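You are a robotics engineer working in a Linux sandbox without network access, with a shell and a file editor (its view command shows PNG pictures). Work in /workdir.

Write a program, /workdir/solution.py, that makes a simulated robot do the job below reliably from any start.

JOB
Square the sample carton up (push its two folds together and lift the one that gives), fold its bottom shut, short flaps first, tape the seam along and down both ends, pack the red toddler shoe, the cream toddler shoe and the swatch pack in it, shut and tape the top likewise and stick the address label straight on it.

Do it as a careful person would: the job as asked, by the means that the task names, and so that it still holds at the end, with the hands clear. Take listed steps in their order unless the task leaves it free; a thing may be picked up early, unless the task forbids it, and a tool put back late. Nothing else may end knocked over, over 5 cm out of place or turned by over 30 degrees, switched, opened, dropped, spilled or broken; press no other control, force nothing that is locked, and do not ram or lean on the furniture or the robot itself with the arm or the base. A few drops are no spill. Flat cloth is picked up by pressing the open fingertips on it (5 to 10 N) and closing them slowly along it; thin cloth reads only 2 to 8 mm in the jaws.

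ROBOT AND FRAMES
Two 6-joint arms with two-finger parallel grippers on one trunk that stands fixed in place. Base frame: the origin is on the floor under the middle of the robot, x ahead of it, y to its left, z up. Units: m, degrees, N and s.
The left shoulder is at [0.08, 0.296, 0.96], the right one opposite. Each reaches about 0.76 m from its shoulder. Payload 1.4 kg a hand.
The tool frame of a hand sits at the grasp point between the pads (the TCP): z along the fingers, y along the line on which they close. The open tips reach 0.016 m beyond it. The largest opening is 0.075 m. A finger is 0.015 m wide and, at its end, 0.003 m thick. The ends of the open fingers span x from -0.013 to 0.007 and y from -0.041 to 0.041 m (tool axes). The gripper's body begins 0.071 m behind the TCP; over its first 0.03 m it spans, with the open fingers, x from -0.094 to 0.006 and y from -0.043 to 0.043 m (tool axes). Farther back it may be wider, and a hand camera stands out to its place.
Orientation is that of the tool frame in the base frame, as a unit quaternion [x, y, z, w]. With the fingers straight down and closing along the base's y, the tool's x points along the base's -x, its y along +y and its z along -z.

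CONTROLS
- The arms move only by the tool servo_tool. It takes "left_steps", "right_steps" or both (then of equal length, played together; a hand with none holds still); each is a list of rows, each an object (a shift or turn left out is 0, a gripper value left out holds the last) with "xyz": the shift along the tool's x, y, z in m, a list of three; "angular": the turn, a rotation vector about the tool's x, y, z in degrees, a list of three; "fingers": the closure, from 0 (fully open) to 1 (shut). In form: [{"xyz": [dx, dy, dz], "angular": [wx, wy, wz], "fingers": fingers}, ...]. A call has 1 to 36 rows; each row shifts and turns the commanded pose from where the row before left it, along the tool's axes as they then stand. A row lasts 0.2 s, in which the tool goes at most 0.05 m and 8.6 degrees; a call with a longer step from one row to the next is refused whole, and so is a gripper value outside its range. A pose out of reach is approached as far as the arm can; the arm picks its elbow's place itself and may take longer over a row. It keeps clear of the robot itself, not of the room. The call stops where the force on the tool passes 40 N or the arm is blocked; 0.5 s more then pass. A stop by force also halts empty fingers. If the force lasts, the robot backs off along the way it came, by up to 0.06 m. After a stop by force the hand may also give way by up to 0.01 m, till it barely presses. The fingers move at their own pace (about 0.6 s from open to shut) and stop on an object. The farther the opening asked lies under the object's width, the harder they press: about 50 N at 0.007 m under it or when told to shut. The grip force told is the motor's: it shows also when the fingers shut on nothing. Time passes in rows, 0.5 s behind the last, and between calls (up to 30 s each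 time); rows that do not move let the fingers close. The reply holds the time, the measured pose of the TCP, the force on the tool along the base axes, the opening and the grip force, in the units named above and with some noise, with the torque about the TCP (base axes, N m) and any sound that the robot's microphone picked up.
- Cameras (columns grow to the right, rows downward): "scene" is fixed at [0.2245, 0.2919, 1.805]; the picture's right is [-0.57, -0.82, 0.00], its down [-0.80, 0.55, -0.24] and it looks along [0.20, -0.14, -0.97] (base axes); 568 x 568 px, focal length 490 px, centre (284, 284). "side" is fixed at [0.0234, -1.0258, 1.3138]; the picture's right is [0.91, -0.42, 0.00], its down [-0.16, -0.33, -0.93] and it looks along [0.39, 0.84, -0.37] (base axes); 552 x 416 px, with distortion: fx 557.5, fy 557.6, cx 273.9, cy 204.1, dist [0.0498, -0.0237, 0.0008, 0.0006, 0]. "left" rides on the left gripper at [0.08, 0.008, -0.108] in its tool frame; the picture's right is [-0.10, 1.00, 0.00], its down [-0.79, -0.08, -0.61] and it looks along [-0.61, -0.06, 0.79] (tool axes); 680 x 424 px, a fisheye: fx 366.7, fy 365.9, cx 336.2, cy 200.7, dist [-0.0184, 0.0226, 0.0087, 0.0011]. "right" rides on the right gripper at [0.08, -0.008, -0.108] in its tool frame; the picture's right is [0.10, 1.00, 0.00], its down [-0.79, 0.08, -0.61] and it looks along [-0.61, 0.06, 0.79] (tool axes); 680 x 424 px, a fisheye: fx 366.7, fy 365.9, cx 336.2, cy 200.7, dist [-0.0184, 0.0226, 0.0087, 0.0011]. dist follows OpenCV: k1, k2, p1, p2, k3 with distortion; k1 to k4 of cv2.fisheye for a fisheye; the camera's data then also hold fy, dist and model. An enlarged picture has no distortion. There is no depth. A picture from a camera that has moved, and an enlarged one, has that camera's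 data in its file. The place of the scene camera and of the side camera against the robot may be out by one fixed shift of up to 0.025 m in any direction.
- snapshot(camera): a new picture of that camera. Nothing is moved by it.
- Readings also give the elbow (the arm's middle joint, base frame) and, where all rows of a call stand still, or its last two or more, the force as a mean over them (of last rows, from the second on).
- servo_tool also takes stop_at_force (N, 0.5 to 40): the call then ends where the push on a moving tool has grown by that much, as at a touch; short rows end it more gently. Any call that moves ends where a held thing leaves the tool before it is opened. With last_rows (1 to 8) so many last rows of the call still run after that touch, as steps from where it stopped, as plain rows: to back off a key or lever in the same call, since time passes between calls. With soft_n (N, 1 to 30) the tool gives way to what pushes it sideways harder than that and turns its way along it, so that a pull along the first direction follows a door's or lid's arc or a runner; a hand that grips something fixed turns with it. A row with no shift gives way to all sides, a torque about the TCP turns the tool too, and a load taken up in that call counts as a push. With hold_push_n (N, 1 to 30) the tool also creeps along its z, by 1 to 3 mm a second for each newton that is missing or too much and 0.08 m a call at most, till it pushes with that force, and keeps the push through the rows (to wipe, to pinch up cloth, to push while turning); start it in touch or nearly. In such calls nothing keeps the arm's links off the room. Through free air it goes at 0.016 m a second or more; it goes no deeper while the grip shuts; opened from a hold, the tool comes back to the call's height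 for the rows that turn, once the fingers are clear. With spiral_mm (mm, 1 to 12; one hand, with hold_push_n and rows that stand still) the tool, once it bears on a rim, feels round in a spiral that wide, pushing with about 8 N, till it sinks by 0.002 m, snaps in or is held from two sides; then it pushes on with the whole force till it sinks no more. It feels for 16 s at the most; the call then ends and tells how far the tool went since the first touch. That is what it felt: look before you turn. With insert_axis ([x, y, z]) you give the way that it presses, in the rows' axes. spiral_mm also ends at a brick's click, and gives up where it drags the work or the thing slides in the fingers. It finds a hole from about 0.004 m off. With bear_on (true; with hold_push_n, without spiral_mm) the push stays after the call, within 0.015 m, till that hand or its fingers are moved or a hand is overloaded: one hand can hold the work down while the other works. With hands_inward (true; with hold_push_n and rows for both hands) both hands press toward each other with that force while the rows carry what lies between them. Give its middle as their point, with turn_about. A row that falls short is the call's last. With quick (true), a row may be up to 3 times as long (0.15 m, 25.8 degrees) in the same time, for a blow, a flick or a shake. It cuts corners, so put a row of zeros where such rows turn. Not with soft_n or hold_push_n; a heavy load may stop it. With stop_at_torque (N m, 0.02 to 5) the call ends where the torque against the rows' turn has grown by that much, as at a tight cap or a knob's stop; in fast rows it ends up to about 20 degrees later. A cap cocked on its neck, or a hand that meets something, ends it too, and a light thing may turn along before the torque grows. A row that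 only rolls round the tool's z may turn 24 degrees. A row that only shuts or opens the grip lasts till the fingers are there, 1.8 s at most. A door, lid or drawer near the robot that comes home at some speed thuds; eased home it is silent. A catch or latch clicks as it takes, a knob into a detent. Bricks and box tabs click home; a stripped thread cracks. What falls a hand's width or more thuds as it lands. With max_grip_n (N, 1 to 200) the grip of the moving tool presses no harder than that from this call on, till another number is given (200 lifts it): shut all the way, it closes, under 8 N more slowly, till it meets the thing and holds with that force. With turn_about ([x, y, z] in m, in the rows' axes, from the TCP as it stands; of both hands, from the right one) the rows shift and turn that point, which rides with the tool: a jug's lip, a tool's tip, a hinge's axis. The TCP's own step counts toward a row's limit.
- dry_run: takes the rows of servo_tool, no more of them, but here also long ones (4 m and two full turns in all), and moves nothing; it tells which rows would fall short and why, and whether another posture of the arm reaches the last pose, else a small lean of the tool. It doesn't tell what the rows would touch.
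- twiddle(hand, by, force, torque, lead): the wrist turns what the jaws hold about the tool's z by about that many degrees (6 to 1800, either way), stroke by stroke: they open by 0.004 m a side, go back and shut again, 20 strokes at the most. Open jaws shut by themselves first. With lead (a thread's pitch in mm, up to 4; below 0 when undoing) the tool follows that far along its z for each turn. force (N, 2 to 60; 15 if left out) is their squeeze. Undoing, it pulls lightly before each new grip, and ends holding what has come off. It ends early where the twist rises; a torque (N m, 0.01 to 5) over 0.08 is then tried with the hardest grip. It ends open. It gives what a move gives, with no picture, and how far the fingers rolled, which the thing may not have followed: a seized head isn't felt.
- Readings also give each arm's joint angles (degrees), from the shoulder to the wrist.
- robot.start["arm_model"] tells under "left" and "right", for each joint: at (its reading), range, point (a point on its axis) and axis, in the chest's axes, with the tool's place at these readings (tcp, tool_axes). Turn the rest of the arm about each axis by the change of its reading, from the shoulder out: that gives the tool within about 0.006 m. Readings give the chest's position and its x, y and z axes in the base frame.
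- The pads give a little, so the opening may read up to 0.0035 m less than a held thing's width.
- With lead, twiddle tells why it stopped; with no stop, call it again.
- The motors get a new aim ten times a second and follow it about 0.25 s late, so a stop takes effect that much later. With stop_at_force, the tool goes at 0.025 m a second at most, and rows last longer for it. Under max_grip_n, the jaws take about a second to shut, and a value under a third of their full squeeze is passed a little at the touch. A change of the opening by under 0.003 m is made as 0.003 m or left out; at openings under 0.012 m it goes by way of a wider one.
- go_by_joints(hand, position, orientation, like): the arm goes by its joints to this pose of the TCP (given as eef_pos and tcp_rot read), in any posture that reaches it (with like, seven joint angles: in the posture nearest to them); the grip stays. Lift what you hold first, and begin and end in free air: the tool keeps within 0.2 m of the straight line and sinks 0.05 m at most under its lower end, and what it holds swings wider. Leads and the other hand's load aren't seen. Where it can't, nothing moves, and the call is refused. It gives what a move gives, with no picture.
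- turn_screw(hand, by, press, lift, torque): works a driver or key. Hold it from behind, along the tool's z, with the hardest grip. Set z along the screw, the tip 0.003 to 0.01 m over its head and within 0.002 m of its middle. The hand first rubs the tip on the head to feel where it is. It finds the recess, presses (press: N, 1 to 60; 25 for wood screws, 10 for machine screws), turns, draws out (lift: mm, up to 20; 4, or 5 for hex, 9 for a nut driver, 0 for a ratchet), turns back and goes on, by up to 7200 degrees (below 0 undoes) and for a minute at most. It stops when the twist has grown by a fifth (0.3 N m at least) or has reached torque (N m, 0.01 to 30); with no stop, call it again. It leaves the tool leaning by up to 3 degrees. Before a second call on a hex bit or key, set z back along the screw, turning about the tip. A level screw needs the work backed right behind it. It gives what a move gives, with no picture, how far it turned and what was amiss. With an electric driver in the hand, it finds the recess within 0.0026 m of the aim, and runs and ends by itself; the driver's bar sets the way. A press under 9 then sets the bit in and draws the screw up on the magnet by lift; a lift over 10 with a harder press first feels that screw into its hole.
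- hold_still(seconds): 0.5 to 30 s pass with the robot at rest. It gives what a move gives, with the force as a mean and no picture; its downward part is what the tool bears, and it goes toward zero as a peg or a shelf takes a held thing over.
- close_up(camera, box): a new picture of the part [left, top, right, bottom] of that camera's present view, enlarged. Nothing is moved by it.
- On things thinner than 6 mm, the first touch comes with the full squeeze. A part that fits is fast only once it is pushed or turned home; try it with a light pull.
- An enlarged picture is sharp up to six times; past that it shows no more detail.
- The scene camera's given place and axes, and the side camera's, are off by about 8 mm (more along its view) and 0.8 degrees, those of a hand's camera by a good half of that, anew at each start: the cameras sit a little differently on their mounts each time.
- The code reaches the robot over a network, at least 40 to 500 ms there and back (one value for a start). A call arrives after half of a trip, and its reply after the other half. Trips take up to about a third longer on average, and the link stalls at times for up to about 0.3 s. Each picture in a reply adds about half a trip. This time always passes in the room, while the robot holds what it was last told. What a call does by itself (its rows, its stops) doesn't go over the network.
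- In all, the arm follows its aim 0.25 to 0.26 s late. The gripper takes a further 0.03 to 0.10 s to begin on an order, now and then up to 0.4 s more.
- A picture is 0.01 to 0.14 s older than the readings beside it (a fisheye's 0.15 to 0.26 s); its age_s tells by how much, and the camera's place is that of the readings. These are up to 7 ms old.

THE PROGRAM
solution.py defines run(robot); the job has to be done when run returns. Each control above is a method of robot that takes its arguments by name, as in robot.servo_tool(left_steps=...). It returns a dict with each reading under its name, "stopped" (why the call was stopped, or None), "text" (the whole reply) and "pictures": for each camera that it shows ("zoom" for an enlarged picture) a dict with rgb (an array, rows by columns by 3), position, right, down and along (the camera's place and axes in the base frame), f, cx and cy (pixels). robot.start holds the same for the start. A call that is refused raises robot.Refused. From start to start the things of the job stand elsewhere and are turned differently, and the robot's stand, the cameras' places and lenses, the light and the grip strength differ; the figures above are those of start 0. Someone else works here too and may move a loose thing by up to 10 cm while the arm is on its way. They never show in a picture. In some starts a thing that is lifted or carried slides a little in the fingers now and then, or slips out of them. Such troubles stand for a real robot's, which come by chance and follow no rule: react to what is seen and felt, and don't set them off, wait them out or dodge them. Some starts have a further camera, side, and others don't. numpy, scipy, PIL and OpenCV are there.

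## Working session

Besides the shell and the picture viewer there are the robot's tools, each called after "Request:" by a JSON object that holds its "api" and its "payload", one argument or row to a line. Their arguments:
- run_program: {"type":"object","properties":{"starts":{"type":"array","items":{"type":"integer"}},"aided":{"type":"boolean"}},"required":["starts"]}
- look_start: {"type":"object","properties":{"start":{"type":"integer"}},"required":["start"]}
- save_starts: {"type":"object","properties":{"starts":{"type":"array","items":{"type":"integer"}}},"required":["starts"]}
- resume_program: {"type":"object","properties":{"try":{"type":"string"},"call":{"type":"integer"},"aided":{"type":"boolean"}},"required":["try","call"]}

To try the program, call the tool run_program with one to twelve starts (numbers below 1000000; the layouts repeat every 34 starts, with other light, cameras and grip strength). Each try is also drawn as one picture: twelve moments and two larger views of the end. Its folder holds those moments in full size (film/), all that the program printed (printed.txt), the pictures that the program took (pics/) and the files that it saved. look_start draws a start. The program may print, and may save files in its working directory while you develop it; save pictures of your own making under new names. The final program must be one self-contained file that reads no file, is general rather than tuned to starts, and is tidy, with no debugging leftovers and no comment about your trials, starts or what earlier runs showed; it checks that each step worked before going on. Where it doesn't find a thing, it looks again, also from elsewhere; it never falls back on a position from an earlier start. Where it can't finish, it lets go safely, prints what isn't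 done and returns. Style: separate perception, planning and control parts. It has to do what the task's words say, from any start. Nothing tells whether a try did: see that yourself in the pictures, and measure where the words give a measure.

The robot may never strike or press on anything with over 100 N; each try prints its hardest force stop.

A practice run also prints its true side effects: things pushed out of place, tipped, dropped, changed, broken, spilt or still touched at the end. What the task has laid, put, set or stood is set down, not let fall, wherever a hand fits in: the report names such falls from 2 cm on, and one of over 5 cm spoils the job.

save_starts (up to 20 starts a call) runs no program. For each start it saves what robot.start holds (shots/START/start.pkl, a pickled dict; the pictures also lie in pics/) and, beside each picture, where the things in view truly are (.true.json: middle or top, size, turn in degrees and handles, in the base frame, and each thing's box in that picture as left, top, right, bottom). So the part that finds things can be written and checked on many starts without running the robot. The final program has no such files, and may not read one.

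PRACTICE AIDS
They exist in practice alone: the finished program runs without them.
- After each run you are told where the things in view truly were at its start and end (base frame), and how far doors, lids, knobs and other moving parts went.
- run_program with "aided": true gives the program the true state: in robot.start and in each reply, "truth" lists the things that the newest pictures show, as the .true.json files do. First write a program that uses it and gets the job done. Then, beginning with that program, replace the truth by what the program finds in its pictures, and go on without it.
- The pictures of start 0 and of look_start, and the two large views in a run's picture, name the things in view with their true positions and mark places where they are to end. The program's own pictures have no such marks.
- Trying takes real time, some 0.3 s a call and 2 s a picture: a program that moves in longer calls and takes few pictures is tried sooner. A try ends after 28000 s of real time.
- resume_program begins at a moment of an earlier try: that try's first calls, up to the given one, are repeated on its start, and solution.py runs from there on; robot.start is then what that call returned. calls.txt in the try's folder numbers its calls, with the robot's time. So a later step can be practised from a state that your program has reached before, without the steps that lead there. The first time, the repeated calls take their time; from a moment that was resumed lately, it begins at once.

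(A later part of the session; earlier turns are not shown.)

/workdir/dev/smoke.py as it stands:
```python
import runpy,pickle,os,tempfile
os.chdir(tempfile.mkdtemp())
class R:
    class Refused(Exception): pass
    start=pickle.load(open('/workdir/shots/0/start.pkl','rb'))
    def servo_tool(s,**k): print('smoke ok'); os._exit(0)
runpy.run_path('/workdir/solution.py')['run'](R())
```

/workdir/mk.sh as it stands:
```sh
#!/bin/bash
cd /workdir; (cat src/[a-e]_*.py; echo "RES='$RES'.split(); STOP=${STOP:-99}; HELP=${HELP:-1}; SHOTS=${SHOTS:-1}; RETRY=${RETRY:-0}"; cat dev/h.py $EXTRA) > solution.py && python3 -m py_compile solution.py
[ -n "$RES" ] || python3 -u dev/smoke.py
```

```bash
cd /workdir && sed -n 360,618p src/c_planning.py
```

```text
def plan_stand(carton, bench, goal):
    """The tube is too limp to be squeezed, so one hand stands it up by its upper long flap; it comes down close to the goal."""
    def build(carton, hand, first, last, lean, along, room, pull, goal_x, goal_y, goal_turn):
        after = Carton(goal.centre, goal.heading, shear=-7.0).moved(goal_x, goal_y, goal_turn)
        height, length = 2 * (carton.middle[2] - TABLE) - BOARD / 2, HEIGHT + 2 * FLAP

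        def footing(angle):
            """The far lower edge, on which the tube rolls."""
            start, end = carton.spot(0, length / 2, TABLE), after.spot(0.01, -WIDTH / 2 - BOARD, TABLE)
            share = np.interp(angle, (9, 40, 90 - last), (0, pull, 1))
            return Placed(start + (end - start) * share, carton.heading + (after.heading - carton.heading) * share)

        def aim(angle, up=0.0, opening=0.0, back=0.0):
            c, s = cos_sin(angle)
            edge, reach = footing(angle), length - 0.015
            axes = hand_axes(edge, hand, np.clip(90 - angle, last, first), lean, 90)
            return Aim(edge.spot(-SIDE[hand] * along, height * s - reach * c, TABLE + height * c + reach * s + up) - axes[:, 2] * back, axes, opening, at=ZERO)

        phases = {'come': [aim(0, up, 0.06, 0.02 + (0.015 + room) / cos_sin(lean)[0]) for up in (0.04, 0)],
                  'grasp': [aim(0, 0, 0.06)],
                  'hook': [aim(4, 0.004, 0.035), aim(9, 0, 0.02)],
                  'swing': [aim(angle, 0.012 * (angle > 95 - first)) for angle in np.linspace(18, 90 - last, 8)] + [aim(90 - last, -0.003)],
                  'set': [aim(90 - last, 0, 0.03), aim(90, 0, 0.03)],
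                  'go': [aim(90, 0.025, 0.04, 0.065)]}
        far_corners = np.array([(*footing(angle).spot(end * LENGTH / 2, height * cos_sin(angle)[1], TABLE + 0.14), 0)
                                for end in (-1, 1) for angle in (9, 25, 40)])
        body = gap_to_boxes(balls_at(hand, phases['grasp'])[:, len(FINGER_BALLS):], carton.boxes())
        return Stroke({name: {hand: path} for name, path in phases.items()}, result=after,
                      gaps=[*bench.room_for(after), gap_to_boxes(far_corners, bench.boxes()) + 0.03, *body - 0.008, room - 0.02])

    return cheapest(tune(partial(build, hand=hand), carton, bench, first=(62, 78, 85, 2), last=(0, 0, 22, 2), lean=(-10, 25, 46, 0.5),
                         along=(0, 0.01, 0.05), room=(0.015, 0.04, 0.04), pull=(0.2, 0.45, 0.9, 0.5), goal_x=(-0.08, 0, 0.08, 2),
                         goal_y=(-0.08, 0, 0.08, 2), goal_turn=(-30, 0, 30, 2)) for hand in SIDE)


def plan_tip(carton, bench, goal, movable=False):
    """Both hands squeeze the end walls and turn the carton's near side up; it comes down close to the goal."""
    def build(carton, first, short, left_lean, right_lean, goal_x, goal_y, goal_turn):
        after = replace(carton.tipped(), centre=goal.centre, heading=goal.heading).moved(goal_x, goal_y, goal_turn)
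        start, end = carton.balance_point, after.balance_point
        low, high = start[2] - TABLE, end[2] - TABLE

        def aim(hand, angle, lift, gap, force, ease=0):
            c, s = cos_sin(angle)
            share = min(1, angle / (90 - short))
            frame = Placed(ZERO, carton.heading + (after.heading - carton.heading) * share)
            rest = cos_sin(max(angle, 90 - short))
            pin = start + (end + after.across * (low * rest[1] - high * rest[0] - low) - start) * share
            inward = frame.along * SIDE[hand]
            axes = hand_axes(frame, hand, first - (90 - short) * share + ease, of_hand(hand, left_lean, right_lean))
            return Aim(at_height(pin, TABLE + low * c + high * s + lift) - inward * (LENGTH / 2 + 0.005 + gap), axes, push=inward * force)

        phases = {'come': both(aim, (0, 0.08, 0.045, 0, -15), (0, 0, 0.02, 0)),
                  'squeeze': both(aim, (0, 0, 0, 0), (0, 0, 0, 11)),
                  'work': both(aim, *[(angle, 0.025, 0, 11) for angle in np.linspace(0, 90 - short, 7)],
                               *[(90 - short * part, -0.004, 0, 11) for part in (1, 0.5, 0)]),
                  'ease': both(aim, (90, 0, 0, 0), (90, 0, 0.025, 0)),
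                  'go': both(aim, (90, 0.04, 0.05, 0, 15))}
        return Stroke(phases, gaps=bench.room_for(after), result=after)

    return tune(build, carton, bench, movable, first=(45, 67, 85), short=(0, 2, 22, 1.5), left_lean=(15, 42, 52), right_lean=(15, 42, 52),
                goal_x=(-0.08, 0, 0.08, 2), goal_y=(-0.08, 0, 0.08, 2), goal_turn=(-30, 0, 30, 2))


def plan_shift(carton, bench, goal):
    """Both hands squeeze two opposite walls and take the carton toward the goal, as far round as they can."""
    def build(carton, quarters, most, share, depth, **angles):
        half = (WIDTH if quarters % 2 else LENGTH) / 2 + 0.006
        height = carton.middle[2] if carton.lying else carton.rim - depth
        lift = 0.012 if carton.lower == OPEN else 0.003

        def state(part):
            """A wide turn needs the room that the goal has, so the carton goes there early."""
            return carton.moved(*(goal.centre - carton.centre)[:2] * min(part * (4 if abs(whole) > 90 else 1), 1), most * part * share)

        def aim(hand, part, up, gap, force):
            frame = Placed(state(part).centre, state(part).heading + 90 * quarters)
            lean = angles[hand + '_lean'] * (1 - part) + angles[hand + '_last_lean'] * part
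            return Aim(frame.spot(-SIDE[hand] * (half + gap), 0, height + up), hand_axes(frame, hand, angles[hand + '_pitch'], lean),
                       push=frame.along * SIDE[hand] * force)

        phases = {'come': both(aim, (0, 0.04, 0.035, 0), (0, 0, 0.02, 0)),
                  'squeeze': both(aim, (0, 0, 0, 0), (0, 0, 0, 7)),
                  'work': both(aim, *[(part, lift, 0, 7) for part in np.linspace(0, 1, 9)], (1, -0.002, 0, 7)),
                  'ease': both(aim, (1, 0, 0, 0), (1, 0, 0.02, 0)),
                  'go': both(aim, (1, 0.04, 0.035, 0))}
        return Stroke(phases, result=state(1))

    least = 12 if carton.upper == SHUT else 24
    angles = {f'{hand}_{name}': span for hand in SIDE for name, span in (
        ('pitch', (-35, 10, 55, 0.5)), ('lean', (least, 30, 55, 0.5)), ('last_lean', (least, 30, 55, 0.5)))}
    whole, strokes = goal.heading - carton.heading, []
    for quarters in range(0, 4, 2 if carton.lying else 1):
        line = wrap(carton.heading + 90 * quarters + 75) - 75
        if abs(line + 75) < (90 if carton.lying else 62):
            most = np.clip(line + whole, min(line, -135), max(line, -20)) - line
            stroke = tune(partial(build, quarters=quarters, most=most), carton, bench,
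                          share=(0, 1, 1, 3), depth=(0.014, 0.028, 0.028, 0.7), **angles)
            strokes.append(replace(stroke, cost=stroke.cost + abs(goal.heading - stroke.result.heading) / 15))
    return cheapest(strokes)


def turning_spot(liked, bench):
    """The nearest spot at which the carton can turn without sweeping into anything."""
    boxes, radius = bench.boxes(), math.hypot(LENGTH, WIDTH) / 2 + 0.02

    def lacks(shift):
        axis = np.array([at_height(liked[:2] + shift, TABLE + up) for up in (0.02, Label.FEEDER_HEIGHT)])
        return [5 * max(radius - box.distance(axis).min(), 0) for box in boxes] + list(shift)

    return liked + (*least_squares(lacks, np.zeros(2), bounds=(-0.05, 0.05), x_scale=0.01).x, 0)


# --- Flaps ---

OUTER_CORNER = np.array([0.005, 0, 0.016])
LONG_FLAP_FORCES = ((0, 0), (3, 3), (8, 5.5), (15, 8), (30, 8.5), (45, 8), (60, 7), (75, 6.5), (90, 7))
LONG_FLAP_POSTURES = {'left_pitch': (10, 30, 40), 'right_pitch': (0, 12, 30), 'left_lean': (30, 42, 50), 'right_lean': (25, 42, 50)}


def plan_bend(carton, bench):
    """The outer fingers' pads, which do not skid, bend the short flaps in between the long ones; that squares and stiffens the tube."""
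    def build(carton, left_pitch, right_pitch, across):
        def aim(hand, angle, force, gap=BOARD, up=0.0):
            point, folding = carton.on_flap(-SIDE[hand] * carton.along, angle, 0.058, gap)
            axes = hand_axes(carton, hand, of_hand(hand, left_pitch, right_pitch), 6 + angle / 4)
            return Aim(point + carton.across * (across + SIDE[hand] * 0.0012 * carton.shear) + UP * up, axes, 0.04, folding * force,
                       np.array([-0.003, SIDE[hand] * 0.02, 0.016]))

        phases = {'come': both(aim, (0, 0, 0.022, 0.06), (0, 0, 0.018)),
                  'work': both(aim, *[(angle, min(angle / 8, 4)) for angle in range(0, 91, 15)]),
                  'ease': both(aim, (75, 1), (55, 0)),
                  'go': both(aim, (50, 0, BOARD, 0.065))}
        return Stroke(phases, replace(carton, upper=(170, 0, 0)).boxes(), 0, 0.004, result=replace(carton, upper=(48, 0, 0), shear=0.0))

    return tune(build, carton, bench, left_pitch=(0, 8, 30), right_pitch=(0, 8, 30), across=(-0.035, -0.015, 0.01))


def plan_short_flaps(carton, bench, bend, backing=None, movable=False):
    """Each hand folds the short flap at its end by `bend` degrees, unless it is `backing` its wall against the other hand.
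    Two fingertips at each end keep the tube square meanwhile."""
    def build(carton, left_pitch, right_pitch, lean, across, radius):
        def aim(hand, angle, force, gap=0.004, out=0):
            if hand == backing:
                angle, force, out = 0, 0.7 * force * max(cos_sin(angle)[0], 0), -0.015 - radius
            point, folding = carton.on_flap(-SIDE[hand] * carton.along, angle, radius + out, gap)
            leaning = np.interp(angle, (0, 90, 135, 160), (42, lean, 15, 8))
            axes = hand_axes(carton, hand, of_hand(hand, left_pitch, right_pitch), leaning, 90)
            return Aim(point + carton.across * across, axes, 0.055, folding * force, OUTER_CORNER)

        rest = 0.6 * bend
        phases = {'come': both(aim, (0, 0, 0.055, 0.005), (0, 0, 0.025)),
                  'work': both(aim, *[(angle, min(angle / 15, 3 + angle / 100)) for angle in np.linspace(0, bend, 9)]),
                  'ease': both(aim, (0.85 * bend, 3), (0.7 * bend, 1), (0.55 * bend, 0)),
                  'go': both(aim, (0.55 * bend, 0, 0.04, -0.015), (25, 0, 0.05, 0.025))}
        return Stroke(phases, replace(carton, upper=(170, 0, 0)).boxes(), result=replace(carton, upper=(rest, 0, 0)))

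    return tune(build, carton, bench, movable, left_pitch=(0, 2, 30), right_pitch=(0, 2, 30), lean=(22, 26, 36),
                across=(-0.02, 0, 0.025), radius=(0.054, 0.06, 0.063))


def long_flap_aim(carton, hand, pitch, lean, along, angle, force, gap=0.006, radius=0.065):
    """The left hand works the near long flap and the right hand the far one."""
    point, folding = carton.on_flap(-SIDE[hand] * carton.across, angle, radius, gap)
    axes = hand_axes(carton, hand, pitch - angle / 12, lean, 90)
    rest = carton.upper[of_hand(hand, 1, 2)]
    force = np.clip(0.17 * (angle - rest), 0, force) if rest else force
    return Aim(point - SIDE[hand] * carton.along * along, axes, push=folding * force)


def plan_long_flaps(carton, bench, movable=False):
    """Both long flaps are folded at once, over short flaps that stay down."""
    def build(carton, left_pitch, right_pitch, left_lean, right_lean, along):
        def aim(hand, *key):
            return long_flap_aim(carton, hand, *of_hand(hand, (left_pitch, left_lean), (right_pitch, right_lean)), along, *key)

        phases = {'come': both(aim, (0, 0, 0.03, 0.1), (0, 0, 0.029, 0.062)),
                  'work': both(aim, *LONG_FLAP_FORCES),
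                  'ease': both(aim, (75, 2), (50, 0), (30, 0)),
                  'go': both(aim, (20, 0, 0.01, 0.085))}
        gaps = gap_to_boxes(balls_at('right', phases['come']['right']), carton.boxes()) - 0.002
        return Stroke(phases, gaps=gaps, result=replace(carton, upper=SPRUNG))

    return tune(build, carton, bench, movable, along=(0, 0, 0.012, 2), **{**LONG_FLAP_POSTURES, 'right_pitch': (0, 12, 28, 2)})


def second_flap_stroke(carton, left_pitch, right_pitch, left_lean, right_lean):
    """One hand bears on the long flap that is further down, which keeps the carton still while the other hand folds the second."""
    _, near, far = carton.upper
    (bearer, folder), first = ('left', 'right') if near > far else ('right', 'left'), max(near, far)

    def aim(hand, *key):
        posture = of_hand(hand, (left_pitch, left_lean), (right_pitch, right_lean))
        return long_flap_aim(carton, hand, *posture, 0.035 if hand == bearer else -0.005, *key)

    def bear(angle, force, against=ZERO):
        return replace(aim(bearer, angle, 0, 0.006, 0.06), push=-UP * force - 0.6 * at_height(against, 0))

    folding = [aim(folder, *key) for key in LONG_FLAP_FORCES]
    phases = {'come over': {bearer: [bear(first - 8, 0).shifted(UP * up) for up in (0.05, 0.02)]},
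              'press': {bearer: [bear(first, 0), bear(60, 8), bear(75, 11), bear(90, 18)]},
              'come round': {folder: [aim(folder, 0, 0, 0.03, 0.1), aim(folder, 0, 0, 0.025, 0.062)]},
              'fold': {folder: folding, bearer: [bear(90, 18, aim.push) for aim in folding]},
              'ease': both(aim, (90, 6), (75, 2), (50, 0), (30, 0)),
              'go': both(aim, (20, 0, 0.01, 0.085))}
    sweep = [box for angle in (30, 50, 70) for box in replace(carton, upper=(90, *of_hand(folder, (angle, 90), (90, angle)))).boxes()
             if box.centre[2] > carton.top]
    return Stroke(phases, gaps=gap_to_boxes(balls_at(bearer, phases['press'][bearer][-1:]), sweep), result=replace(carton, upper=SPRUNG))


def plan_second_flap(carton, bench, movable=False):
    return tune(second_flap_stroke, carton, bench, movable, **LONG_FLAP_POSTURES)


def astride_aim(carton, hand, lean, along, angle, press=0.0, hold=0.0, gap=0.0, back=0.0):
    """The lower fingertip stays on one spot of the short flap and the upper pad on the far flap's edge, for neither slides."""
    depth = 0.0565
    tip = carton.spot(0, WIDTH / 2 - 0.0355, carton.rim - 0.003)
    edge, folding = carton.on_flap(carton.across, angle, FLAP, 0)
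    span = math.sqrt(np.sum((edge - tip) ** 2) - depth ** 2)
    pitch = heading_of(((edge - tip)[2], (tip - edge) @ carton.across)) + heading_of((depth, span))
    axes, down = hand_axes(carton, hand, pitch, lean, 90), turn(carton.along, pitch) @ -UP
    opening = min(span - 0.002 + gap, FULL_OPENING)
    upper = LEFTWARD * np.sign(axes[2, 1]) * opening / 2
    push = -UP * np.interp(angle, (30, 60), (6, 4.5)) - carton.across * np.interp(angle, (0, 10, 18, 32), (0, 1.6, 1.6, 0.3))
    return Aim(edge - folding * gap - SIDE[hand] * carton.along * along - axes[:, 2] * back, axes, opening, push * press,
               OUTER_CORNER + upper - axes.T @ down * depth, -hold, OUTER_CORNER - upper)


def plan_straddle(carton, bench, movable=False):
    """For short flaps that spring up: the lower fingertips hold them down while the closing jaws fold the far flap over them.
    Then the right hand takes that flap over, and the left one folds the near flap."""
    def build(carton, last, lean, along, **postures):
        def astride(hand, *key):
            return astride_aim(carton, hand, lean, along, *key)

        def away(hand):
            out = astride(hand, last, 0, 0, 0.008, 0.075)
            return [astride(hand, last, 0, 0, 0.008, 0.004), out, out.shifted(UP * 0.05)]

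        second = second_flap_stroke(replace(carton, upper=(90, 0, last)), **postures)
        press = second.phases.pop('press')['right']
        phases = {'come': both(astride, (0, 0, 0, 0.04, 0.095), (0, 0, 0, 0.033, 0.055)),
                  'hold': both(astride, (0, 0, 0, 0.01, 0.03), (0, 0, 4, 0.003)),
                  'work': both(astride, *[(angle, min(angle / 10, 1), 4) for angle in np.linspace(0, last, 12)]),
                  'leave': {'left': [astride('left', last, 1.9, 4)], 'right': away('right')},
                  'come over': second.phases.pop('come over'),
                  'take over': {'right': press[:2]},
                  'yield': {'left': away('left')},
                  'press': {'right': press[2:]},
                  **second.phases}
        bodies = np.array([balls_at(hand, path[-1:])[0, len(FINGER_BALLS):] for hand, path in phases['work'].items()])
        return replace(second, phases=phases, gaps=[*gap_to_boxes(bodies, carton.boxes()) + 0.008, *second.gaps])

    return tune(build, carton, bench, movable, last=(54, 58, 59, 2), lean=(36, 44, 54), along=(0.072, 0.08, 0.088), **LONG_FLAP_POSTURES)


# --- Taping ---
```

```bash
cd /workdir && for s in 183 185 191; do ls runs/093_start$s/pics | grep png | wc -l;  ls runs/093_start$s/pics | grep png | tail -24 | tr '\n' ' '; echo; done; cat an/pp.py; STOP=14 HELP=0 SHOTS=0 RETRY=1 ./mk.sh 2>&1 | tail -2
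```

```text
95
408_zoom.png 418_zoom.png 427_zoom.png 436_zoom.png 438_zoom.png 445_zoom.png 455_left.png 459_left.png 469_zoom.png 471_zoom.png 473_zoom.png 482_left.png 485_left.png 495_zoom.png 497_zoom.png 505_zoom.png 513_zoom.png 520_zoom.png 528_zoom.png 536_zoom.png 543_zoom.png 551_zoom.png 560_zoom.png 568_zoom.png 
73
337_zoom.png 346_zoom.png 356_zoom.png 358_zoom.png 366_zoom.png 379_left.png 382_left.png 393_zoom.png 395_zoom.png 397_zoom.png 405_left.png 407_left.png 418_zoom.png 420_zoom.png 428_zoom.png 437_zoom.png 445_zoom.png 446_zoom.png 447_zoom.png 449_zoom.png 452_zoom.png 455_zoom.png 457_zoom.png 459_zoom.png 
138
533_zoom.png 535_zoom.png 538_zoom.png 540_zoom.png 550_zoom.png 552_zoom.png 554_zoom.png 563_zoom.png 565_zoom.png 575_zoom.png 577_zoom.png 579_zoom.png 598_zoom.png 601_zoom.png 603_zoom.png 612_zoom.png 614_zoom.png 616_zoom.png 625_zoom.png 628_zoom.png 630_zoom.png 633_zoom.png 635_zoom.png 637_zoom.png 
"""pp.py cols size RUN_startS:n,n  -> sheet of an unaided run's pictures"""
import sys,glob,cv2,numpy as np
ims=[]; w=int(sys.argv[2]); cols=int(sys.argv[1])
for a in sys.argv[3:]:
    r,ns=a.split(':')
    for n in ns.split(','):
        im=cv2.imread(glob.glob(f'/workdir/runs/{r}/pics/{int(n):03d}_*.png')[0]); im=cv2.resize(im,(w,w),interpolation=cv2.INTER_AREA)
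        cv2.putText(im,r[9:]+':'+n,(4,16),0,.5,(0,255,255),1); ims.append(im)
ims+=[ims[0]*0]*(-len(ims)%cols); cv2.imwrite('/workdir/pics/a.png',np.vstack([np.hstack(ims[i:i+cols]) for i in range(0,len(ims),cols)]))
smoke ok
```

```bash
cd /workdir && python3 an/pp.py 4 330 093_start183:436,438,495,497,505,513 093_start185:418,420,428,437,445,447 && ls runs/093_start191/pics | grep png | tr '\n' ' ' | sed 's/_zoom.png//g'; tail -c 300 solution.py | head -3; grep -n "^RES=" solution.py
```

```text
000_left.png 000_right.png 000_scene.png 000_side.png 003_scene.png 008_left.png 009_right.png 014_left.png 015_right.png 020_left.png 021_right.png 025_left.png 026_right.png 029_left.png 030_right.png 033 034_scene.png 035 036 058 086 104 107 116 119 128 137 138 139 142 154 156 157 159 162 170 173 175 184 186 189 198 201 203 212 214 216 225 241 242 243 252 264 265 266 273 274 275 289 291 292 295 297 298 299 300 301 302 303 304 305 307 308 309 310 311 312 313 314 315 319_left.png 329 344 365 366 373 383 385 394 396 406 408 410 425 446 448 449 458 460 462 472 475 484 487 497 499 501 504 506 508 518 520 522 531 533 535 538 540 550 552 554 563 565 575 577 579 598 601 603 612 614 616 625 628 630 633 635 637 me} (call {r.calls}, real {_time.time() - t0:.0f}s)')
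        try: step()
        except Exception as e:
2898:RES=''.split(); STOP=14; HELP=0; SHOTS=0; RETRY=1
```

View /workdir/pics/a.png

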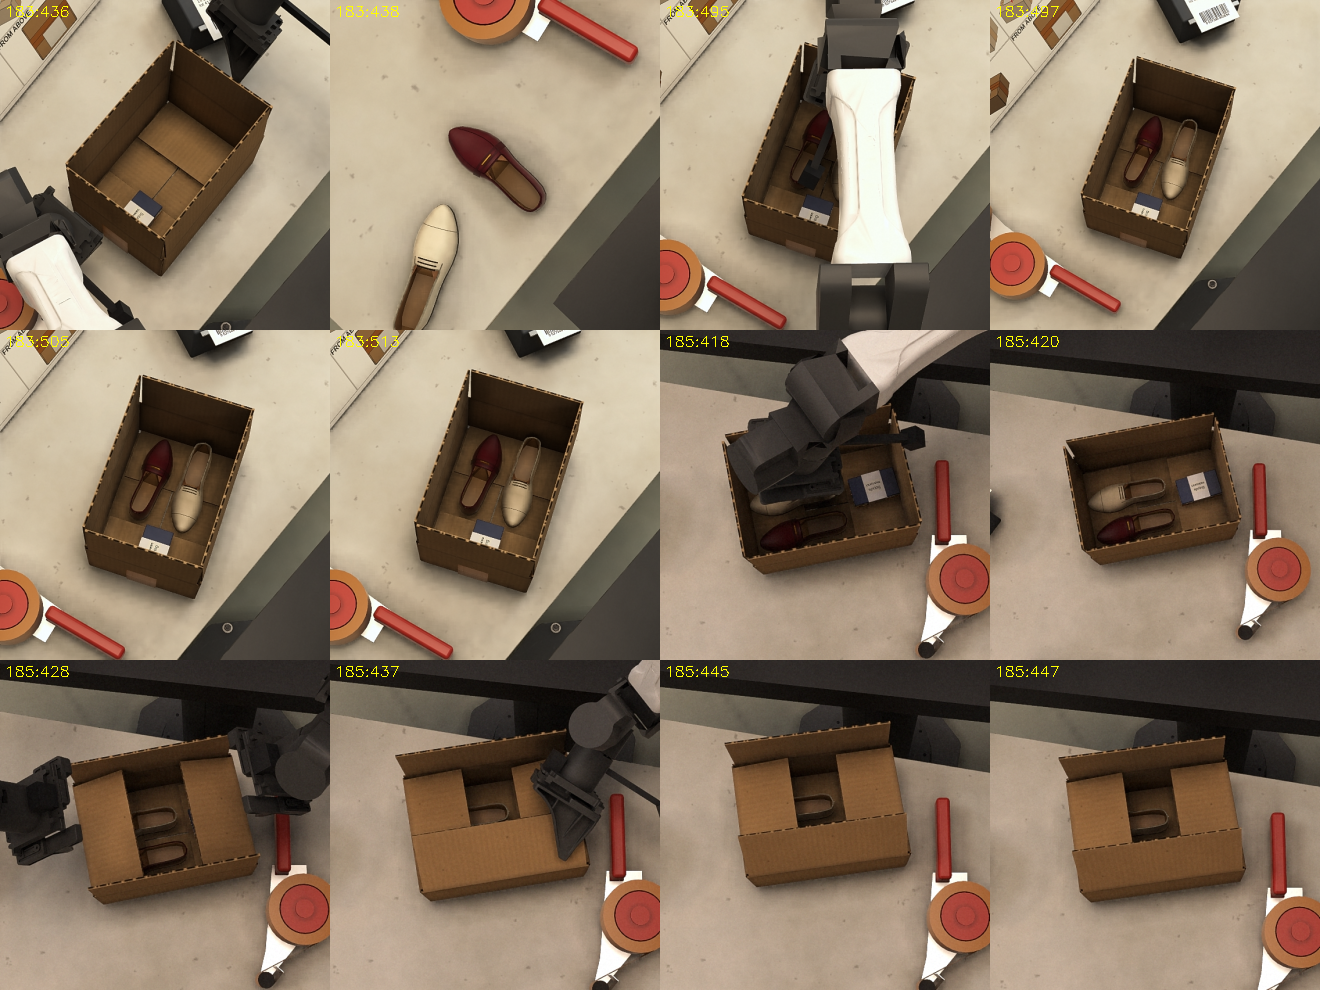

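Request:
{"api": "run_program", "payload": {
  "starts": [183,185,191],
  "aided": true
}}

```text
start 183: the program ran to its end; ended at 1135 s after 423 calls; force stops 0; side effects: none; picture: runs/094_start183/film.png
truly, at the start (base frame, m): toddler shoe middle [0.313, 0.385, 0.762], turned 2.0 degrees; sample carton inside top [0.308, 0.059, 0.828], turned -89.0 degrees; toddler shoe middle [0.294, 0.517, 0.763], turned -63.0 degrees; swatch pack middle [0.494, 0.479, 0.752], turned 136.0 degrees; address label middle [0.526, -0.34, 0.815], turned -114.0 degrees; red tape gun middle [0.422, 0.231, 0.769], turned 12.0 degrees; sample carton front bottom flap middle [0.259, 0.058, 0.742], turned to 0.0 degrees (shut 90.0, open 0.0); sample carton back bottom flap middle [0.262, -0.112, 0.752], turned to 0.0 degrees (shut 90.0, open 0.0); sample carton left bottom flap middle [0.263, 0.093, 0.749], turned to 0.0 degrees (shut 90.0, open 0.0); sample carton back wall middle [0.356, -0.111, 0.752], turned to 178.0 degrees (shut 90.0, open 0.0); sample carton left wall middle [0.353, 0.094, 0.749], turned to 2.0 degrees (shut 90.0, open 0.0); sample carton right bottom flap middle [0.266, -0.147, 0.745], turned to -0.0 degrees (shut 90.0, open 0.0); sample carton right wall middle [0.356, -0.146, 0.745], turned to 2.0 degrees (shut 90.0, open 0.0); sample carton front top flap middle [0.447, 0.061, 0.742], turned to 0.0 degrees (shut 90.0, open 0.0); sample carton back top flap middle [0.449, -0.109, 0.752], turned to 0.0 degrees (shut 90.0, open 0.0); sample carton left top flap middle [0.442, 0.096, 0.749], turned to 0.0 degrees (shut 90.0, open 0.0)
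truly, at the end (base frame, m): sample carton middle [0.435, -0.003, 0.792], turned -67.0 degrees; toddler shoe middle [0.407, -0.061, 0.768], turned -68.0 degrees; sample carton inside top [0.356, -0.037, 0.748], turned -67.0 degrees; toddler shoe middle [0.344, -0.09, 0.768], turned 116.0 degrees; swatch pack middle [0.323, 0.033, 0.76], turned -67.0 degrees; address label middle [0.526, -0.34, 0.815], turned -114.0 degrees; cream jar middle [0.304, -0.747, 0.763], turned -88.0 degrees; cream jar middle [0.306, -0.827, 0.763], turned -88.0 degrees; buffing brush middle [0.382, -0.779, 0.761], turned -84.0 degrees
truly, parts that move: sample carton front bottom flap turns from 90 (shut) to 0 (open) degrees: 0 at the start, 0 to 90.5 on the way, 90 at the end; sample carton back bottom flap turns from 90 (shut) to 0 (open) degrees: 0 at the start, -7 to 90.7 on the way, 90 at the end; sample carton left bottom flap turns from 90 (shut) to 0 (open) degrees: 0 at the start, 0 to 151.2 on the way, 89.8 at the end; sample carton back wall turns from 90 (shut) to 0 (open) degrees: 178 at the start, 45 to 178 on the way, 91 at the end; sample carton left wall turns from 90 (shut) to 0 (open) degrees: 2 at the start, 2 to 135 on the way, 89 at the end; sample carton right bottom flap turns from 90 (shut) to 0 (open) degrees: -0 at the start, -0 to 160.8 on the way, 89.8 at the end; sample carton right wall turns from 90 (shut) to 0 (open) degrees: 2 at the start, 2 to 135 on the way, 89 at the end; sample carton front top flap turns from 90 (shut) to 0 (open) degrees: 0 at the start, 0 to 90.3 on the way, 52.9 at the end
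Trying again: what the fingers held has left them.
done 1134.4

start 185: the program ran to its end; ended at 1293 s after 454 calls; force stops 0; side effects: none; picture: runs/094_start185/film.png
truly, at the start (base frame, m): sample carton middle [0.367, -0.029, 0.742], turned -79.0 degrees; toddler shoe middle [0.651, 0.368, 0.762], turned 7.0 degrees; sample carton inside top [0.323, -0.037, 0.828], turned -79.0 degrees; toddler shoe middle [0.297, 0.407, 0.763], turned 74.0 degrees; swatch pack middle [0.397, 0.338, 0.752], turned 37.0 degrees; address label middle [0.434, -0.396, 0.815], turned -118.0 degrees; sample carton left bottom flap middle [0.272, -0.011, 0.749], turned to 0.0 degrees (shut 90.0, open 0.0); red tape gun middle [0.445, 0.153, 0.769], turned 7.0 degrees; sample carton front bottom flap middle [0.275, -0.046, 0.742], turned to 0.0 degrees (shut 90.0, open 0.0); sample carton left wall middle [0.36, 0.005, 0.749], turned to 2.0 degrees (shut 90.0, open 0.0); sample carton back bottom flap middle [0.306, -0.213, 0.752], turned to 0.0 degrees (shut 90.0, open 0.0); sample carton left top flap middle [0.449, 0.022, 0.749], turned to 0.0 degrees (shut 90.0, open 0.0); sample carton front top flap middle [0.459, -0.012, 0.742], turned to 0.0 degrees (shut 90.0, open 0.0); sample carton back wall middle [0.399, -0.196, 0.752], turned to 178.0 degrees (shut 90.0, open 0.0); sample carton right bottom flap middle [0.317, -0.247, 0.745], turned to -0.0 degrees (shut 90.0, open 0.0); sample carton right wall middle [0.405, -0.231, 0.745], turned to 2.0 degrees (shut 90.0, open 0.0)
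truly, at the end (base frame, m): sample carton middle [0.404, -0.071, 0.792], turned -90.0 degrees; toddler shoe middle [0.358, -0.12, 0.768], turned -86.0 degrees; sample carton inside top [0.317, -0.071, 0.748], turned -90.0 degrees; toddler shoe middle [0.295, -0.122, 0.769], turned -88.0 degrees; swatch pack middle [0.309, 0.004, 0.76], turned 92.0 degrees; address label middle [0.434, -0.396, 0.815], turned -118.0 degrees; sample carton back top flap middle [0.264, -0.075, 0.869], turned to 53.1 degrees (shut 90.0, open 0.0); sample carton front top flap middle [0.369, -0.071, 0.869], turned to 53.2 degrees (shut 90.0, open 0.0); sample carton right top flap middle [0.315, -0.152, 0.84], turned to 88.7 degrees (shut 90.0, open 0.0); sample carton left top flap middle [0.318, 0.006, 0.84], turned to 88.7 degrees (shut 90.0, open 0.0); sample carton back wall middle [0.23, -0.075, 0.792], turned to 91.7 degrees (shut 90.0, open 0.0); sample carton right wall middle [0.316, -0.195, 0.792], turned to 88.3 degrees (shut 90.0, open 0.0); sample carton back bottom flap middle [0.273, -0.075, 0.742], turned to 90.0 degrees (shut 90.0, open 0.0); sample carton left wall middle [0.317, 0.049, 0.792], turned to 88.3 degrees (shut 90.0, open 0.0); sample carton front bottom flap middle [0.36, -0.071, 0.742], turned to 90.0 degrees (shut 90.0, open 0.0); sample carton right bottom flap middle [0.315, -0.152, 0.745], turned to 89.7 degrees (shut 90.0, open 0.0)
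truly, parts that move: sample carton left bottom flap turns from 90 (shut) to 0 (open) degrees: 0 at the start, 0 to 156.9 on the way, 89.7 at the end; sample carton front bottom flap turns from 90 (shut) to 0 (open) degrees: 0 at the start, 0 to 90.6 on the way, 90 at the end; sample carton left wall turns from 90 (shut) to 0 (open) degrees: 2 at the start, 2 to 135 on the way, 88.3 at the end; sample carton back bottom flap turns from 90 (shut) to 0 (open) degrees: 0 at the start, -12.2 to 90.6 on the way, 90 at the end; sample carton left top flap turns from 90 (shut) to 0 (open) degrees: 0 at the start, -0.5 to 116.3 on the way, 88.7 at the end; sample carton front top flap turns from 90 (shut) to 0 (open) degrees: 0 at the start, -1.7 to 90.3 on the way, 53.2 at the end; sample carton back wall turns from 90 (shut) to 0 (open) degrees: 178 at the start, 45 to 178 on the way, 91.7 at the end; sample carton right bottom flap turns from 90 (shut) to 0 (open) degrees: -0 at the start, -0 to 160.9 on the way, 89.7 at the end
Trying again: a flap does not go down.
Trying again: a flap does not go down.
done 1291.6

start 191: the program ran to its end; ended at 1162 s after 413 calls; force stops 0; side effects: none; picture: runs/094_start191/film.png
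truly, at the start (base frame, m): toddler shoe middle [0.367, 0.402, 0.762], turned 19.0 degrees; sample carton inside top [0.397, 0.058, 0.828], turned -103.0 degrees; toddler shoe middle [0.38, 0.571, 0.763], turned -112.0 degrees; swatch pack middle [0.517, 0.483, 0.752], turned 26.0 degrees; address label middle [0.536, -0.287, 0.815], turned -110.0 degrees; sample carton back bottom flap middle [0.311, -0.097, 0.752], turned to 0.0 degrees (shut 90.0, open 0.0); sample carton front bottom flap middle [0.349, 0.068, 0.742], turned to 0.0 degrees (shut 90.0, open 0.0); sample carton left bottom flap middle [0.36, 0.102, 0.749], turned to 0.0 degrees (shut 90.0, open 0.0); sample carton back wall middle [0.403, -0.118, 0.752], turned to 178.0 degrees (shut 90.0, open 0.0); sample carton left wall middle [0.448, 0.082, 0.749], turned to 2.0 degrees (shut 90.0, open 0.0); red tape gun middle [0.44, 0.264, 0.769], turned 19.0 degrees; sample carton back top flap middle [0.494, -0.139, 0.752], turned to 0.0 degrees (shut 90.0, open 0.0); sample carton front top flap middle [0.532, 0.027, 0.742], turned to 0.0 degrees (shut 90.0, open 0.0); sample carton left top flap middle [0.536, 0.062, 0.749], turned to 0.0 degrees (shut 90.0, open 0.0)
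truly, at the end (base frame, m): sample carton middle [0.47, 0.009, 0.792], turned -69.0 degrees; toddler shoe middle [0.434, -0.051, 0.768], turned -69.0 degrees; sample carton inside top [0.389, -0.022, 0.748], turned -69.0 degrees; toddler shoe middle [0.379, -0.066, 0.768], turned 104.0 degrees; swatch pack middle [0.358, 0.053, 0.76], turned 113.0 degrees; address label middle [0.536, -0.287, 0.815], turned -110.0 degrees; cream jar middle [0.381, -0.709, 0.763], turned -85.0 degrees; red tape gun middle [0.442, 0.259, 0.769], turned 18.0 degrees; cream jar middle [0.388, -0.788, 0.763], turned -85.0 degrees; buffing brush middle [0.461, -0.737, 0.761], turned -81.0 degrees
truly, parts that move: sample carton back bottom flap turns from 90 (shut) to 0 (open) degrees: 0 at the start, -7.3 to 90.8 on the way, 90.1 at the end; sample carton front bottom flap turns from 90 (shut) to 0 (open) degrees: 0 at the start, 0 to 90.9 on the way, 90.1 at the end; sample carton left bottom flap turns from 90 (shut) to 0 (open) degrees: 0 at the start, 0 to 162.6 on the way, 89.8 at the end; sample carton back wall turns from 90 (shut) to 0 (open) degrees: 178 at the start, 45 to 178 on the way, 89.9 at the end; sample carton left wall turns from 90 (shut) to 0 (open) degrees: 2 at the start, 2 to 135 on the way, 90.1 at the end; sample carton back top flap turns from 90 (shut) to 0 (open) degrees: 0 at the start, -1.5 to 90.3 on the way, 52.9 at the end; sample carton front top flap turns from 90 (shut) to 0 (open) degrees: 0 at the start, -0.8 to 90.3 on the way, 52.7 at the end; sample carton left top flap turns from 90 (shut) to 0 (open) degrees: 0 at the start, -3 to 115.6 on the way, 87.7 at the end
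Trying again: the fingers missed the red shoe.
done 1160.8
```

```bash
cd /workdir && sed -n 440,480p runs/093_start183/calls.txt | tr '\n' ';'; echo; ls runs/094_start183/*.pkl | xargs -n1 basename | tr '\n' ' '; echo; cat an/ck.py; cat an/fake2.py | head -70; cat src/d_control.py | sed -n 1,140p
```

```text
440 1168.7 s servo_tool;441 1170.1 s servo_tool;442 1174.7 s servo_tool;443 1174.9 s close_up;444 1182.6 s servo_tool;445 1182.7 s close_up;446 1190.2 s servo_tool;447 1191.7 s servo_tool;448 1192.9 s servo_tool;449 1196.3 s servo_tool;450 1199.6 s servo_tool;451 1206.6 s servo_tool;452 1206.7 s close_up;453 1214.3 s servo_tool;454 1215.7 s servo_tool;455 1216.9 s servo_tool;456 1218.2 s servo_tool;457 1222.6 s servo_tool;458 1226.1 s servo_tool;459 1233.2 s servo_tool;460 1233.3 s close_up;461 1241.6 s servo_tool;462 1243.2 s servo_tool;463 1245.1 s servo_tool;464 1248.2 s servo_tool;465 1250.0 s servo_tool;466 1251.7 s servo_tool;467 1251.8 s close_up;468 1259.3 s servo_tool;469 1260.7 s servo_tool;470 1261.9 s servo_tool;471 1266.0 s servo_tool;472 1269.2 s servo_tool;473 1276.4 s servo_tool;474 1276.6 s close_up;475 1284.2 s servo_tool;476 1285.6 s servo_tool;477 1286.9 s servo_tool;478 1288.1 s servo_tool;479 1292.3 s servo_tool;480 1295.5 s servo_tool;
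ck0.pkl ck109.pkl ck119.pkl ck234.pkl ck243.pkl ck252.pkl ck286.pkl ck312.pkl ck33.pkl ck360.pkl ck388.pkl ck399.pkl ck67.pkl ck82.pkl log.pkl see.pkl 
from pl import *
import pickle
class _Any:
    def __init__(s,*a,**k): pass
def ck(run,call):
    class U(pickle.Unpickler):
        def persistent_load(s,i): return None if i=='robot' else getattr(M,i,None) or type(i,(_Any,),{})
    return U(open(f'/workdir/runs/{run}/ck{call}.pkl','rb')).load()[1]
BN=['tip']*2+['fing']*8+['palm']*6+['wr1','wr2','stalk','cam']+['motor','fend','f8','f6','f4','bulge','elb','u1','u2','u3','u4']
def nearest(b,boxes):
    d=np.min([x.distance(b[:,:3])-b[:,3] for x in boxes],0); o={}
    for n,v in zip(BN,d): o[n]=min(o.get(n,999),round(v*1000))
    return {k:v for k,v in o.items() if v<25}
"""dry check of the job with an ideal robot and ideal sight"""
from pl import *
import pl as PL
m=src('a','b','c','d','e'); from scipy.spatial.transform import Rotation as Rot
def one(n):
    flat,bench=layout(n); cv=lambda o:getattr(m,type(o).__name__)(o.centre,o.heading); out=[]
    class Fake:
        class Refused(Exception): pass
        def __init__(s): s.start=pickle.load(open(f'/workdir/shots/{n}/start.pkl','rb')); s.r=dict(s.start,text='heard rip',stopped=None); s.calls=0
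        def servo_tool(s,**kw):
            for h in SIDE:
                p=np.array(s.r[h+'_eef_pos']); R=Rot.from_quat(s.r[h+'_tcp_rot'])
                for row in kw.get(h+'_steps',[]):
                    p=p+R.apply(row.get('xyz',[0,0,0])); R=R*Rot.from_rotvec(np.radians(row.get('angular',[0,0,0])))
                    if 'fingers' in row: s.r[h+'_grip_width']=(1-row['fingers'])*.075 or {25:.04,200:.02}.get(kw.get('max_grip_n'),0)
                s.r[h+'_eef_pos']=p; s.r[h+'_tcp_rot']=R.as_quat(); s.r[h+'_joint angles']=np.insert(inverse(h,p,R.as_matrix())[0],2,0)
            s.calls+=1; s.r['time']+=.8+.2*len(kw.get('left_steps') or kw['right_steps']); return dict(s.r)
        def hold_still(s,seconds): s.r['time']+=seconds; return dict(s.r)
    r=Fake(); m.JOINT_FRICTION=m.JOINT_FRICTION*0; m.JOINT_STIFFNESS=m.JOINT_STIFFNESS*0+1e3; j=m.Job(r)
    def sc(e,*a): j.carton=e
    j.see_carton=sc; j.see_thing=lambda n,*a:j.bench.things[n]; j.look=lambda *a:None; m.find_label_on_carton=lambda l,c:(m.label_on(c,0),c); m.find_label_on_feeder=lambda l:None; j.hand_view=lambda h:None; m.is_background=lambda v:False; m.find_held_gun=lambda *a:(0,m.ZERO); m.find_carton=lambda *a,**k:None; m.taped=lambda *a:[True]*12; j.holds=lambda *a:True; j.long_flap_angles=lambda:j.carton.upper[1:]
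    fr=M.find_route; hd=m.Job.handle
    def h2(s):
        if s.strain>1.1: out.append('[handle %.1f]'%s.strain)
        if 'squeeze' in s.phases and s.result.lying==j.carton.lying:
            mid=lambda q:sum(s.phases['work'][h][int(round(q*8))].point for h in m.SIDE)/2; w=np.r_[(s.result.centre-j.carton.centre)[:2],s.result.heading-j.carton.heading]; g=np.min([j.bench.room_for(j.carton.moved(*w*k)) for k in np.linspace(0,1,9)],0)
            ds={k:min(b.distance(m.edge_points([j.carton.moved(*(mid(q)-mid(0))[:2],w[2]*q).block((-.12,.12),(-.085,.085),.02,.075)])).min() for b in v.boxes() for q in np.linspace(0,1,9)) for k,v in j.bench.things.items()}; k=min(ds,key=ds.get); out.extend(['[%s %d: %s h%d + %s]'%(k,ds[k]*1000,(j.carton.centre[:2]*1000).round(),j.carton.heading,(w*(1000,1000,1)).round())]*int(ds[k]<.016)); out.extend(['[edge %d]'%(g[0]*1000)]*int(g[0]<-.04))
        hd(j,s)
    j.handle=h2
    def r2(p):
        s=m.Job.ready(j,p)
        if s.strain>1: out.append('[strain %.1f]'%s.strain)
        return s
    j.ready=r2
    def fr2(*a):
        w=fr(*a)
        if w[1]>.003: out.append('[route %s %d]'%(a[0][0],w[1]*1000))
        z=forward(a[0],w[0])[0][:,2]
        if len(a[4]) and z.max()>max(z[0],z[-1])+.07: out.append('[high %s %.2f]'%(j.held.name[:3],z.max()))
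        return w
    m.find_route=fr2
    j.stand_aside(swing=70)
    for a in m.SIGHTS: j.come(m.plan_sight(cv(flat),j.bench,*a).phases['come'])
    j.stand_aside(swing=95); j.carton=cv(flat); j.bench=m.Bench(bench.edge,{k:cv(v) for k,v in bench.things.items()}); j.gun_home=j.bench.things['gun']; t0=time.time()
    for i,(name,step) in list(enumerate(j.steps()))[1:]:
        out.append('%d:'%i)
        try: step()
        except m.Trouble as e: out.append('TROUBLE %s'%e); break
    out=[o for o,p in zip(out,out[1:]+[':']) if not(o[-1]==p[-1]==':')]
    return '%d cpu %d calls %d t %d '%(n,time.time()-t0,r.calls,r.r['time'])+' '.join(out)
pmap(one,[int(a) for a in sys.argv[1:]] or range(34))

# ======================================================================================================
# CONTROL
# ======================================================================================================

JOINT_FRICTION = np.array([0.33, 0.9, 0.85, 0.85, 0.8, 0.85])
JOINT_STIFFNESS = np.radians([80, 80, 80, 10, 10, 10.0])
ROWS_PER_CALL, ROW_SHIFT, ROW_TURN = 36, 0.049, 8.5
SLIGHT_LACK = 0.022


class Blocked(Trouble):
    """A move ended before its last row."""


class Arms:
    """Drives the soft arms: each command leads its aim by what joint friction, pushes and loads take away."""

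    def __init__(self, robot):
        self.robot = robot
        self.reading = robot.start
        self.heard = ''
        self.error = {hand: (np.zeros(6), ZERO) for hand in SIDE}
        self.command, self.doubt, self.sense, self.aim = {}, {}, {}, {}
        for hand in SIDE:
            self.aim[hand] = Aim(ZERO, EYE, self.opening(hand))
            self._restart(hand)

    def read_pose(self, hand):
        return np.array(self.reading[hand + '_eef_pos']), Rotation.from_quat(self.reading[hand + '_tcp_rot']).as_matrix()

    def pose(self, hand):
        """Pose of the tool, with the measured error of the readings taken out."""
        offsets, shift = self.error[hand]
        tcp, axes, _, _ = forward(hand, self.joints(hand) + offsets)
        return tcp + shift, axes

    def point(self, hand):
        """Where the aimed point of the tool has got to."""
        tcp, axes = self.pose(hand)
        return tcp + axes @ self.aim[hand].at

    def lag(self, hand):
        return self.aim[hand].point - self.point(hand)

    def joints(self, hand):
        return np.delete(self.reading[hand + '_joint angles'], 2)

    def true_joints(self, hand):
        """The joint angles with which a flawless arm would have the tool's pose."""
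        return inverse(hand, *self.pose(hand))[0]

    def correct(self, error):
        """Takes up each arm's measured joint offsets and shift."""
        self.error = error
        for hand in SIDE:
            tcp, axes = self.pose(hand)
            self.aim[hand] = Aim(tcp, axes, self.aim[hand].opening, at=ZERO)

    def opening(self, hand):
        return self.reading[hand + '_grip_width']

    def wait(self, seconds):
        self.reading = self.robot.hold_still(seconds=seconds)

    def grip(self, hand, opening, force=200):
        self.aim[hand] = replace(self.aim[hand], opening=opening)
        self.reading = self.robot.servo_tool(**{hand + '_steps': [{'fingers': 1 - opening / FULL_OPENING}]}, max_grip_n=force)
        self.doubt[hand] += 9 * ('out of reach' in self.reading['text'])

    def settle(self, *hands):
        """Takes out what free hands still lack of their aims."""
        for _ in range(2):
            late = [hand for hand in hands if np.linalg.norm(self.lag(hand)) > 0.0025]
            for hand in late:
                self.doubt[hand] += 3
            if late:
                self.move({hand: [self.aim[hand]] for hand in late})

    def relieve(self, hand):
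        """Raises a hand until it no longer presses on what it has set down, so that it does not lunge when it opens."""
        for _ in range(5):
            if self.reading[hand + '_contact_force'][2] > 6.5:
                self.work({hand: [self.aim[hand].shifted(UP * 0.006)]})

    def where(self, hand):
        """The aim at which the hand would rest where it is."""
        return replace(self.aim[hand], point=self.point(hand), axes=self.pose(hand)[1], push=ZERO)

    def work(self, paths, step=0.012, swing=5):
        """Moves hands that are in touch with something."""
        self.move(paths, step, swing, free=False)

    def move(self, paths, step=0.03, swing=7, free=True):
        """Takes the hands through their lists of aims in step with each other."""
        self.heard = ''
        for _ in range(4):
            paths = self._play(self._sample(paths, step, swing), free)
            if not paths:
                return
        raise Blocked('the fingers keep catching')

    def _play(self, fine, free):
        """Gives the aims that remain if the robot stops because open fingers have lost touch with the work."""
        leads = {hand: self._lead(hand, aims, free) for hand, aims in fine.items()}
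        poses = {hand: list(zip(*forward(hand, lead[0])[:2], [aim.opening for aim in fine[hand]])) for hand, lead in leads.items()}
        goals = [dict(zip(poses, together)) for together in zip(*poses.values())]
        done = 0
        while done <= len(goals):
            rows = list(itertools.islice(self._rows(goals + goals[-1:], done), ROWS_PER_CALL))
            played, lost = self._send([row for _, row in rows])
            done = (math.floor if played == ROWS_PER_CALL else math.ceil)(rows[played - 1][0])
            if lost and not fine.get(lost, [self.aim[lost]])[-1].opening:
                raise Blocked('what the fingers held has left them')
            if lost:
                return {hand: aims[min(done, len(aims)) - 1:] for hand, aims in fine.items()}
        for hand, (commands, expected, sense) in leads.items():
            self.aim[hand], self.sense[hand] = fine[hand][-1], sense
            self.doubt[hand] += 0.25
            if free and np.allclose(self.command[hand][0], poses[hand][-1][0]):
                self._reckon(hand, *forward(hand, commands[-1] + self.joints(hand) - expected)[:2])
        return None

    def _reckon(self, hand, tcp, axes):
        """Draws the command, which is known only as a sum of rows, toward the one that the readings point to."""
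        old_tcp, old_axes = self.command[hand]
        off = max(np.linalg.norm(tcp - old_tcp) / 0.02, angle_between(old_axes, axes) / 6)
        doubt = self.doubt[hand] + 3 * (off > 0.5)
        trust = doubt / (doubt + 1) / max(off, 1)
        self.command[hand], self.doubt[hand] = (old_tcp + (tcp - old_tcp) * trust, slerp(old_axes, axes, trust)), doubt * (1 - trust)

    def _rows(self, goals, first):
        """Poses no more than a row apart, each with the number of goals that are reached by then."""
        last = dict(self.command)
        for index in range(first, len(goals)):
            legs = {hand: (*last[hand][:2], *pose) for hand, pose in goals[index].items()}
            count = math.ceil(max(max(np.linalg.norm(p1 - p0) / ROW_SHIFT, angle_between(r0, r1) / ROW_TURN, 1)
                                  for p0, r0, p1, r1, _ in legs.values()))
            for share in np.arange(1, count + 1) / count:
                yield index + share, {hand: (p0 + (p1 - p0) * share, slerp(r0, r1, share), opening)
```

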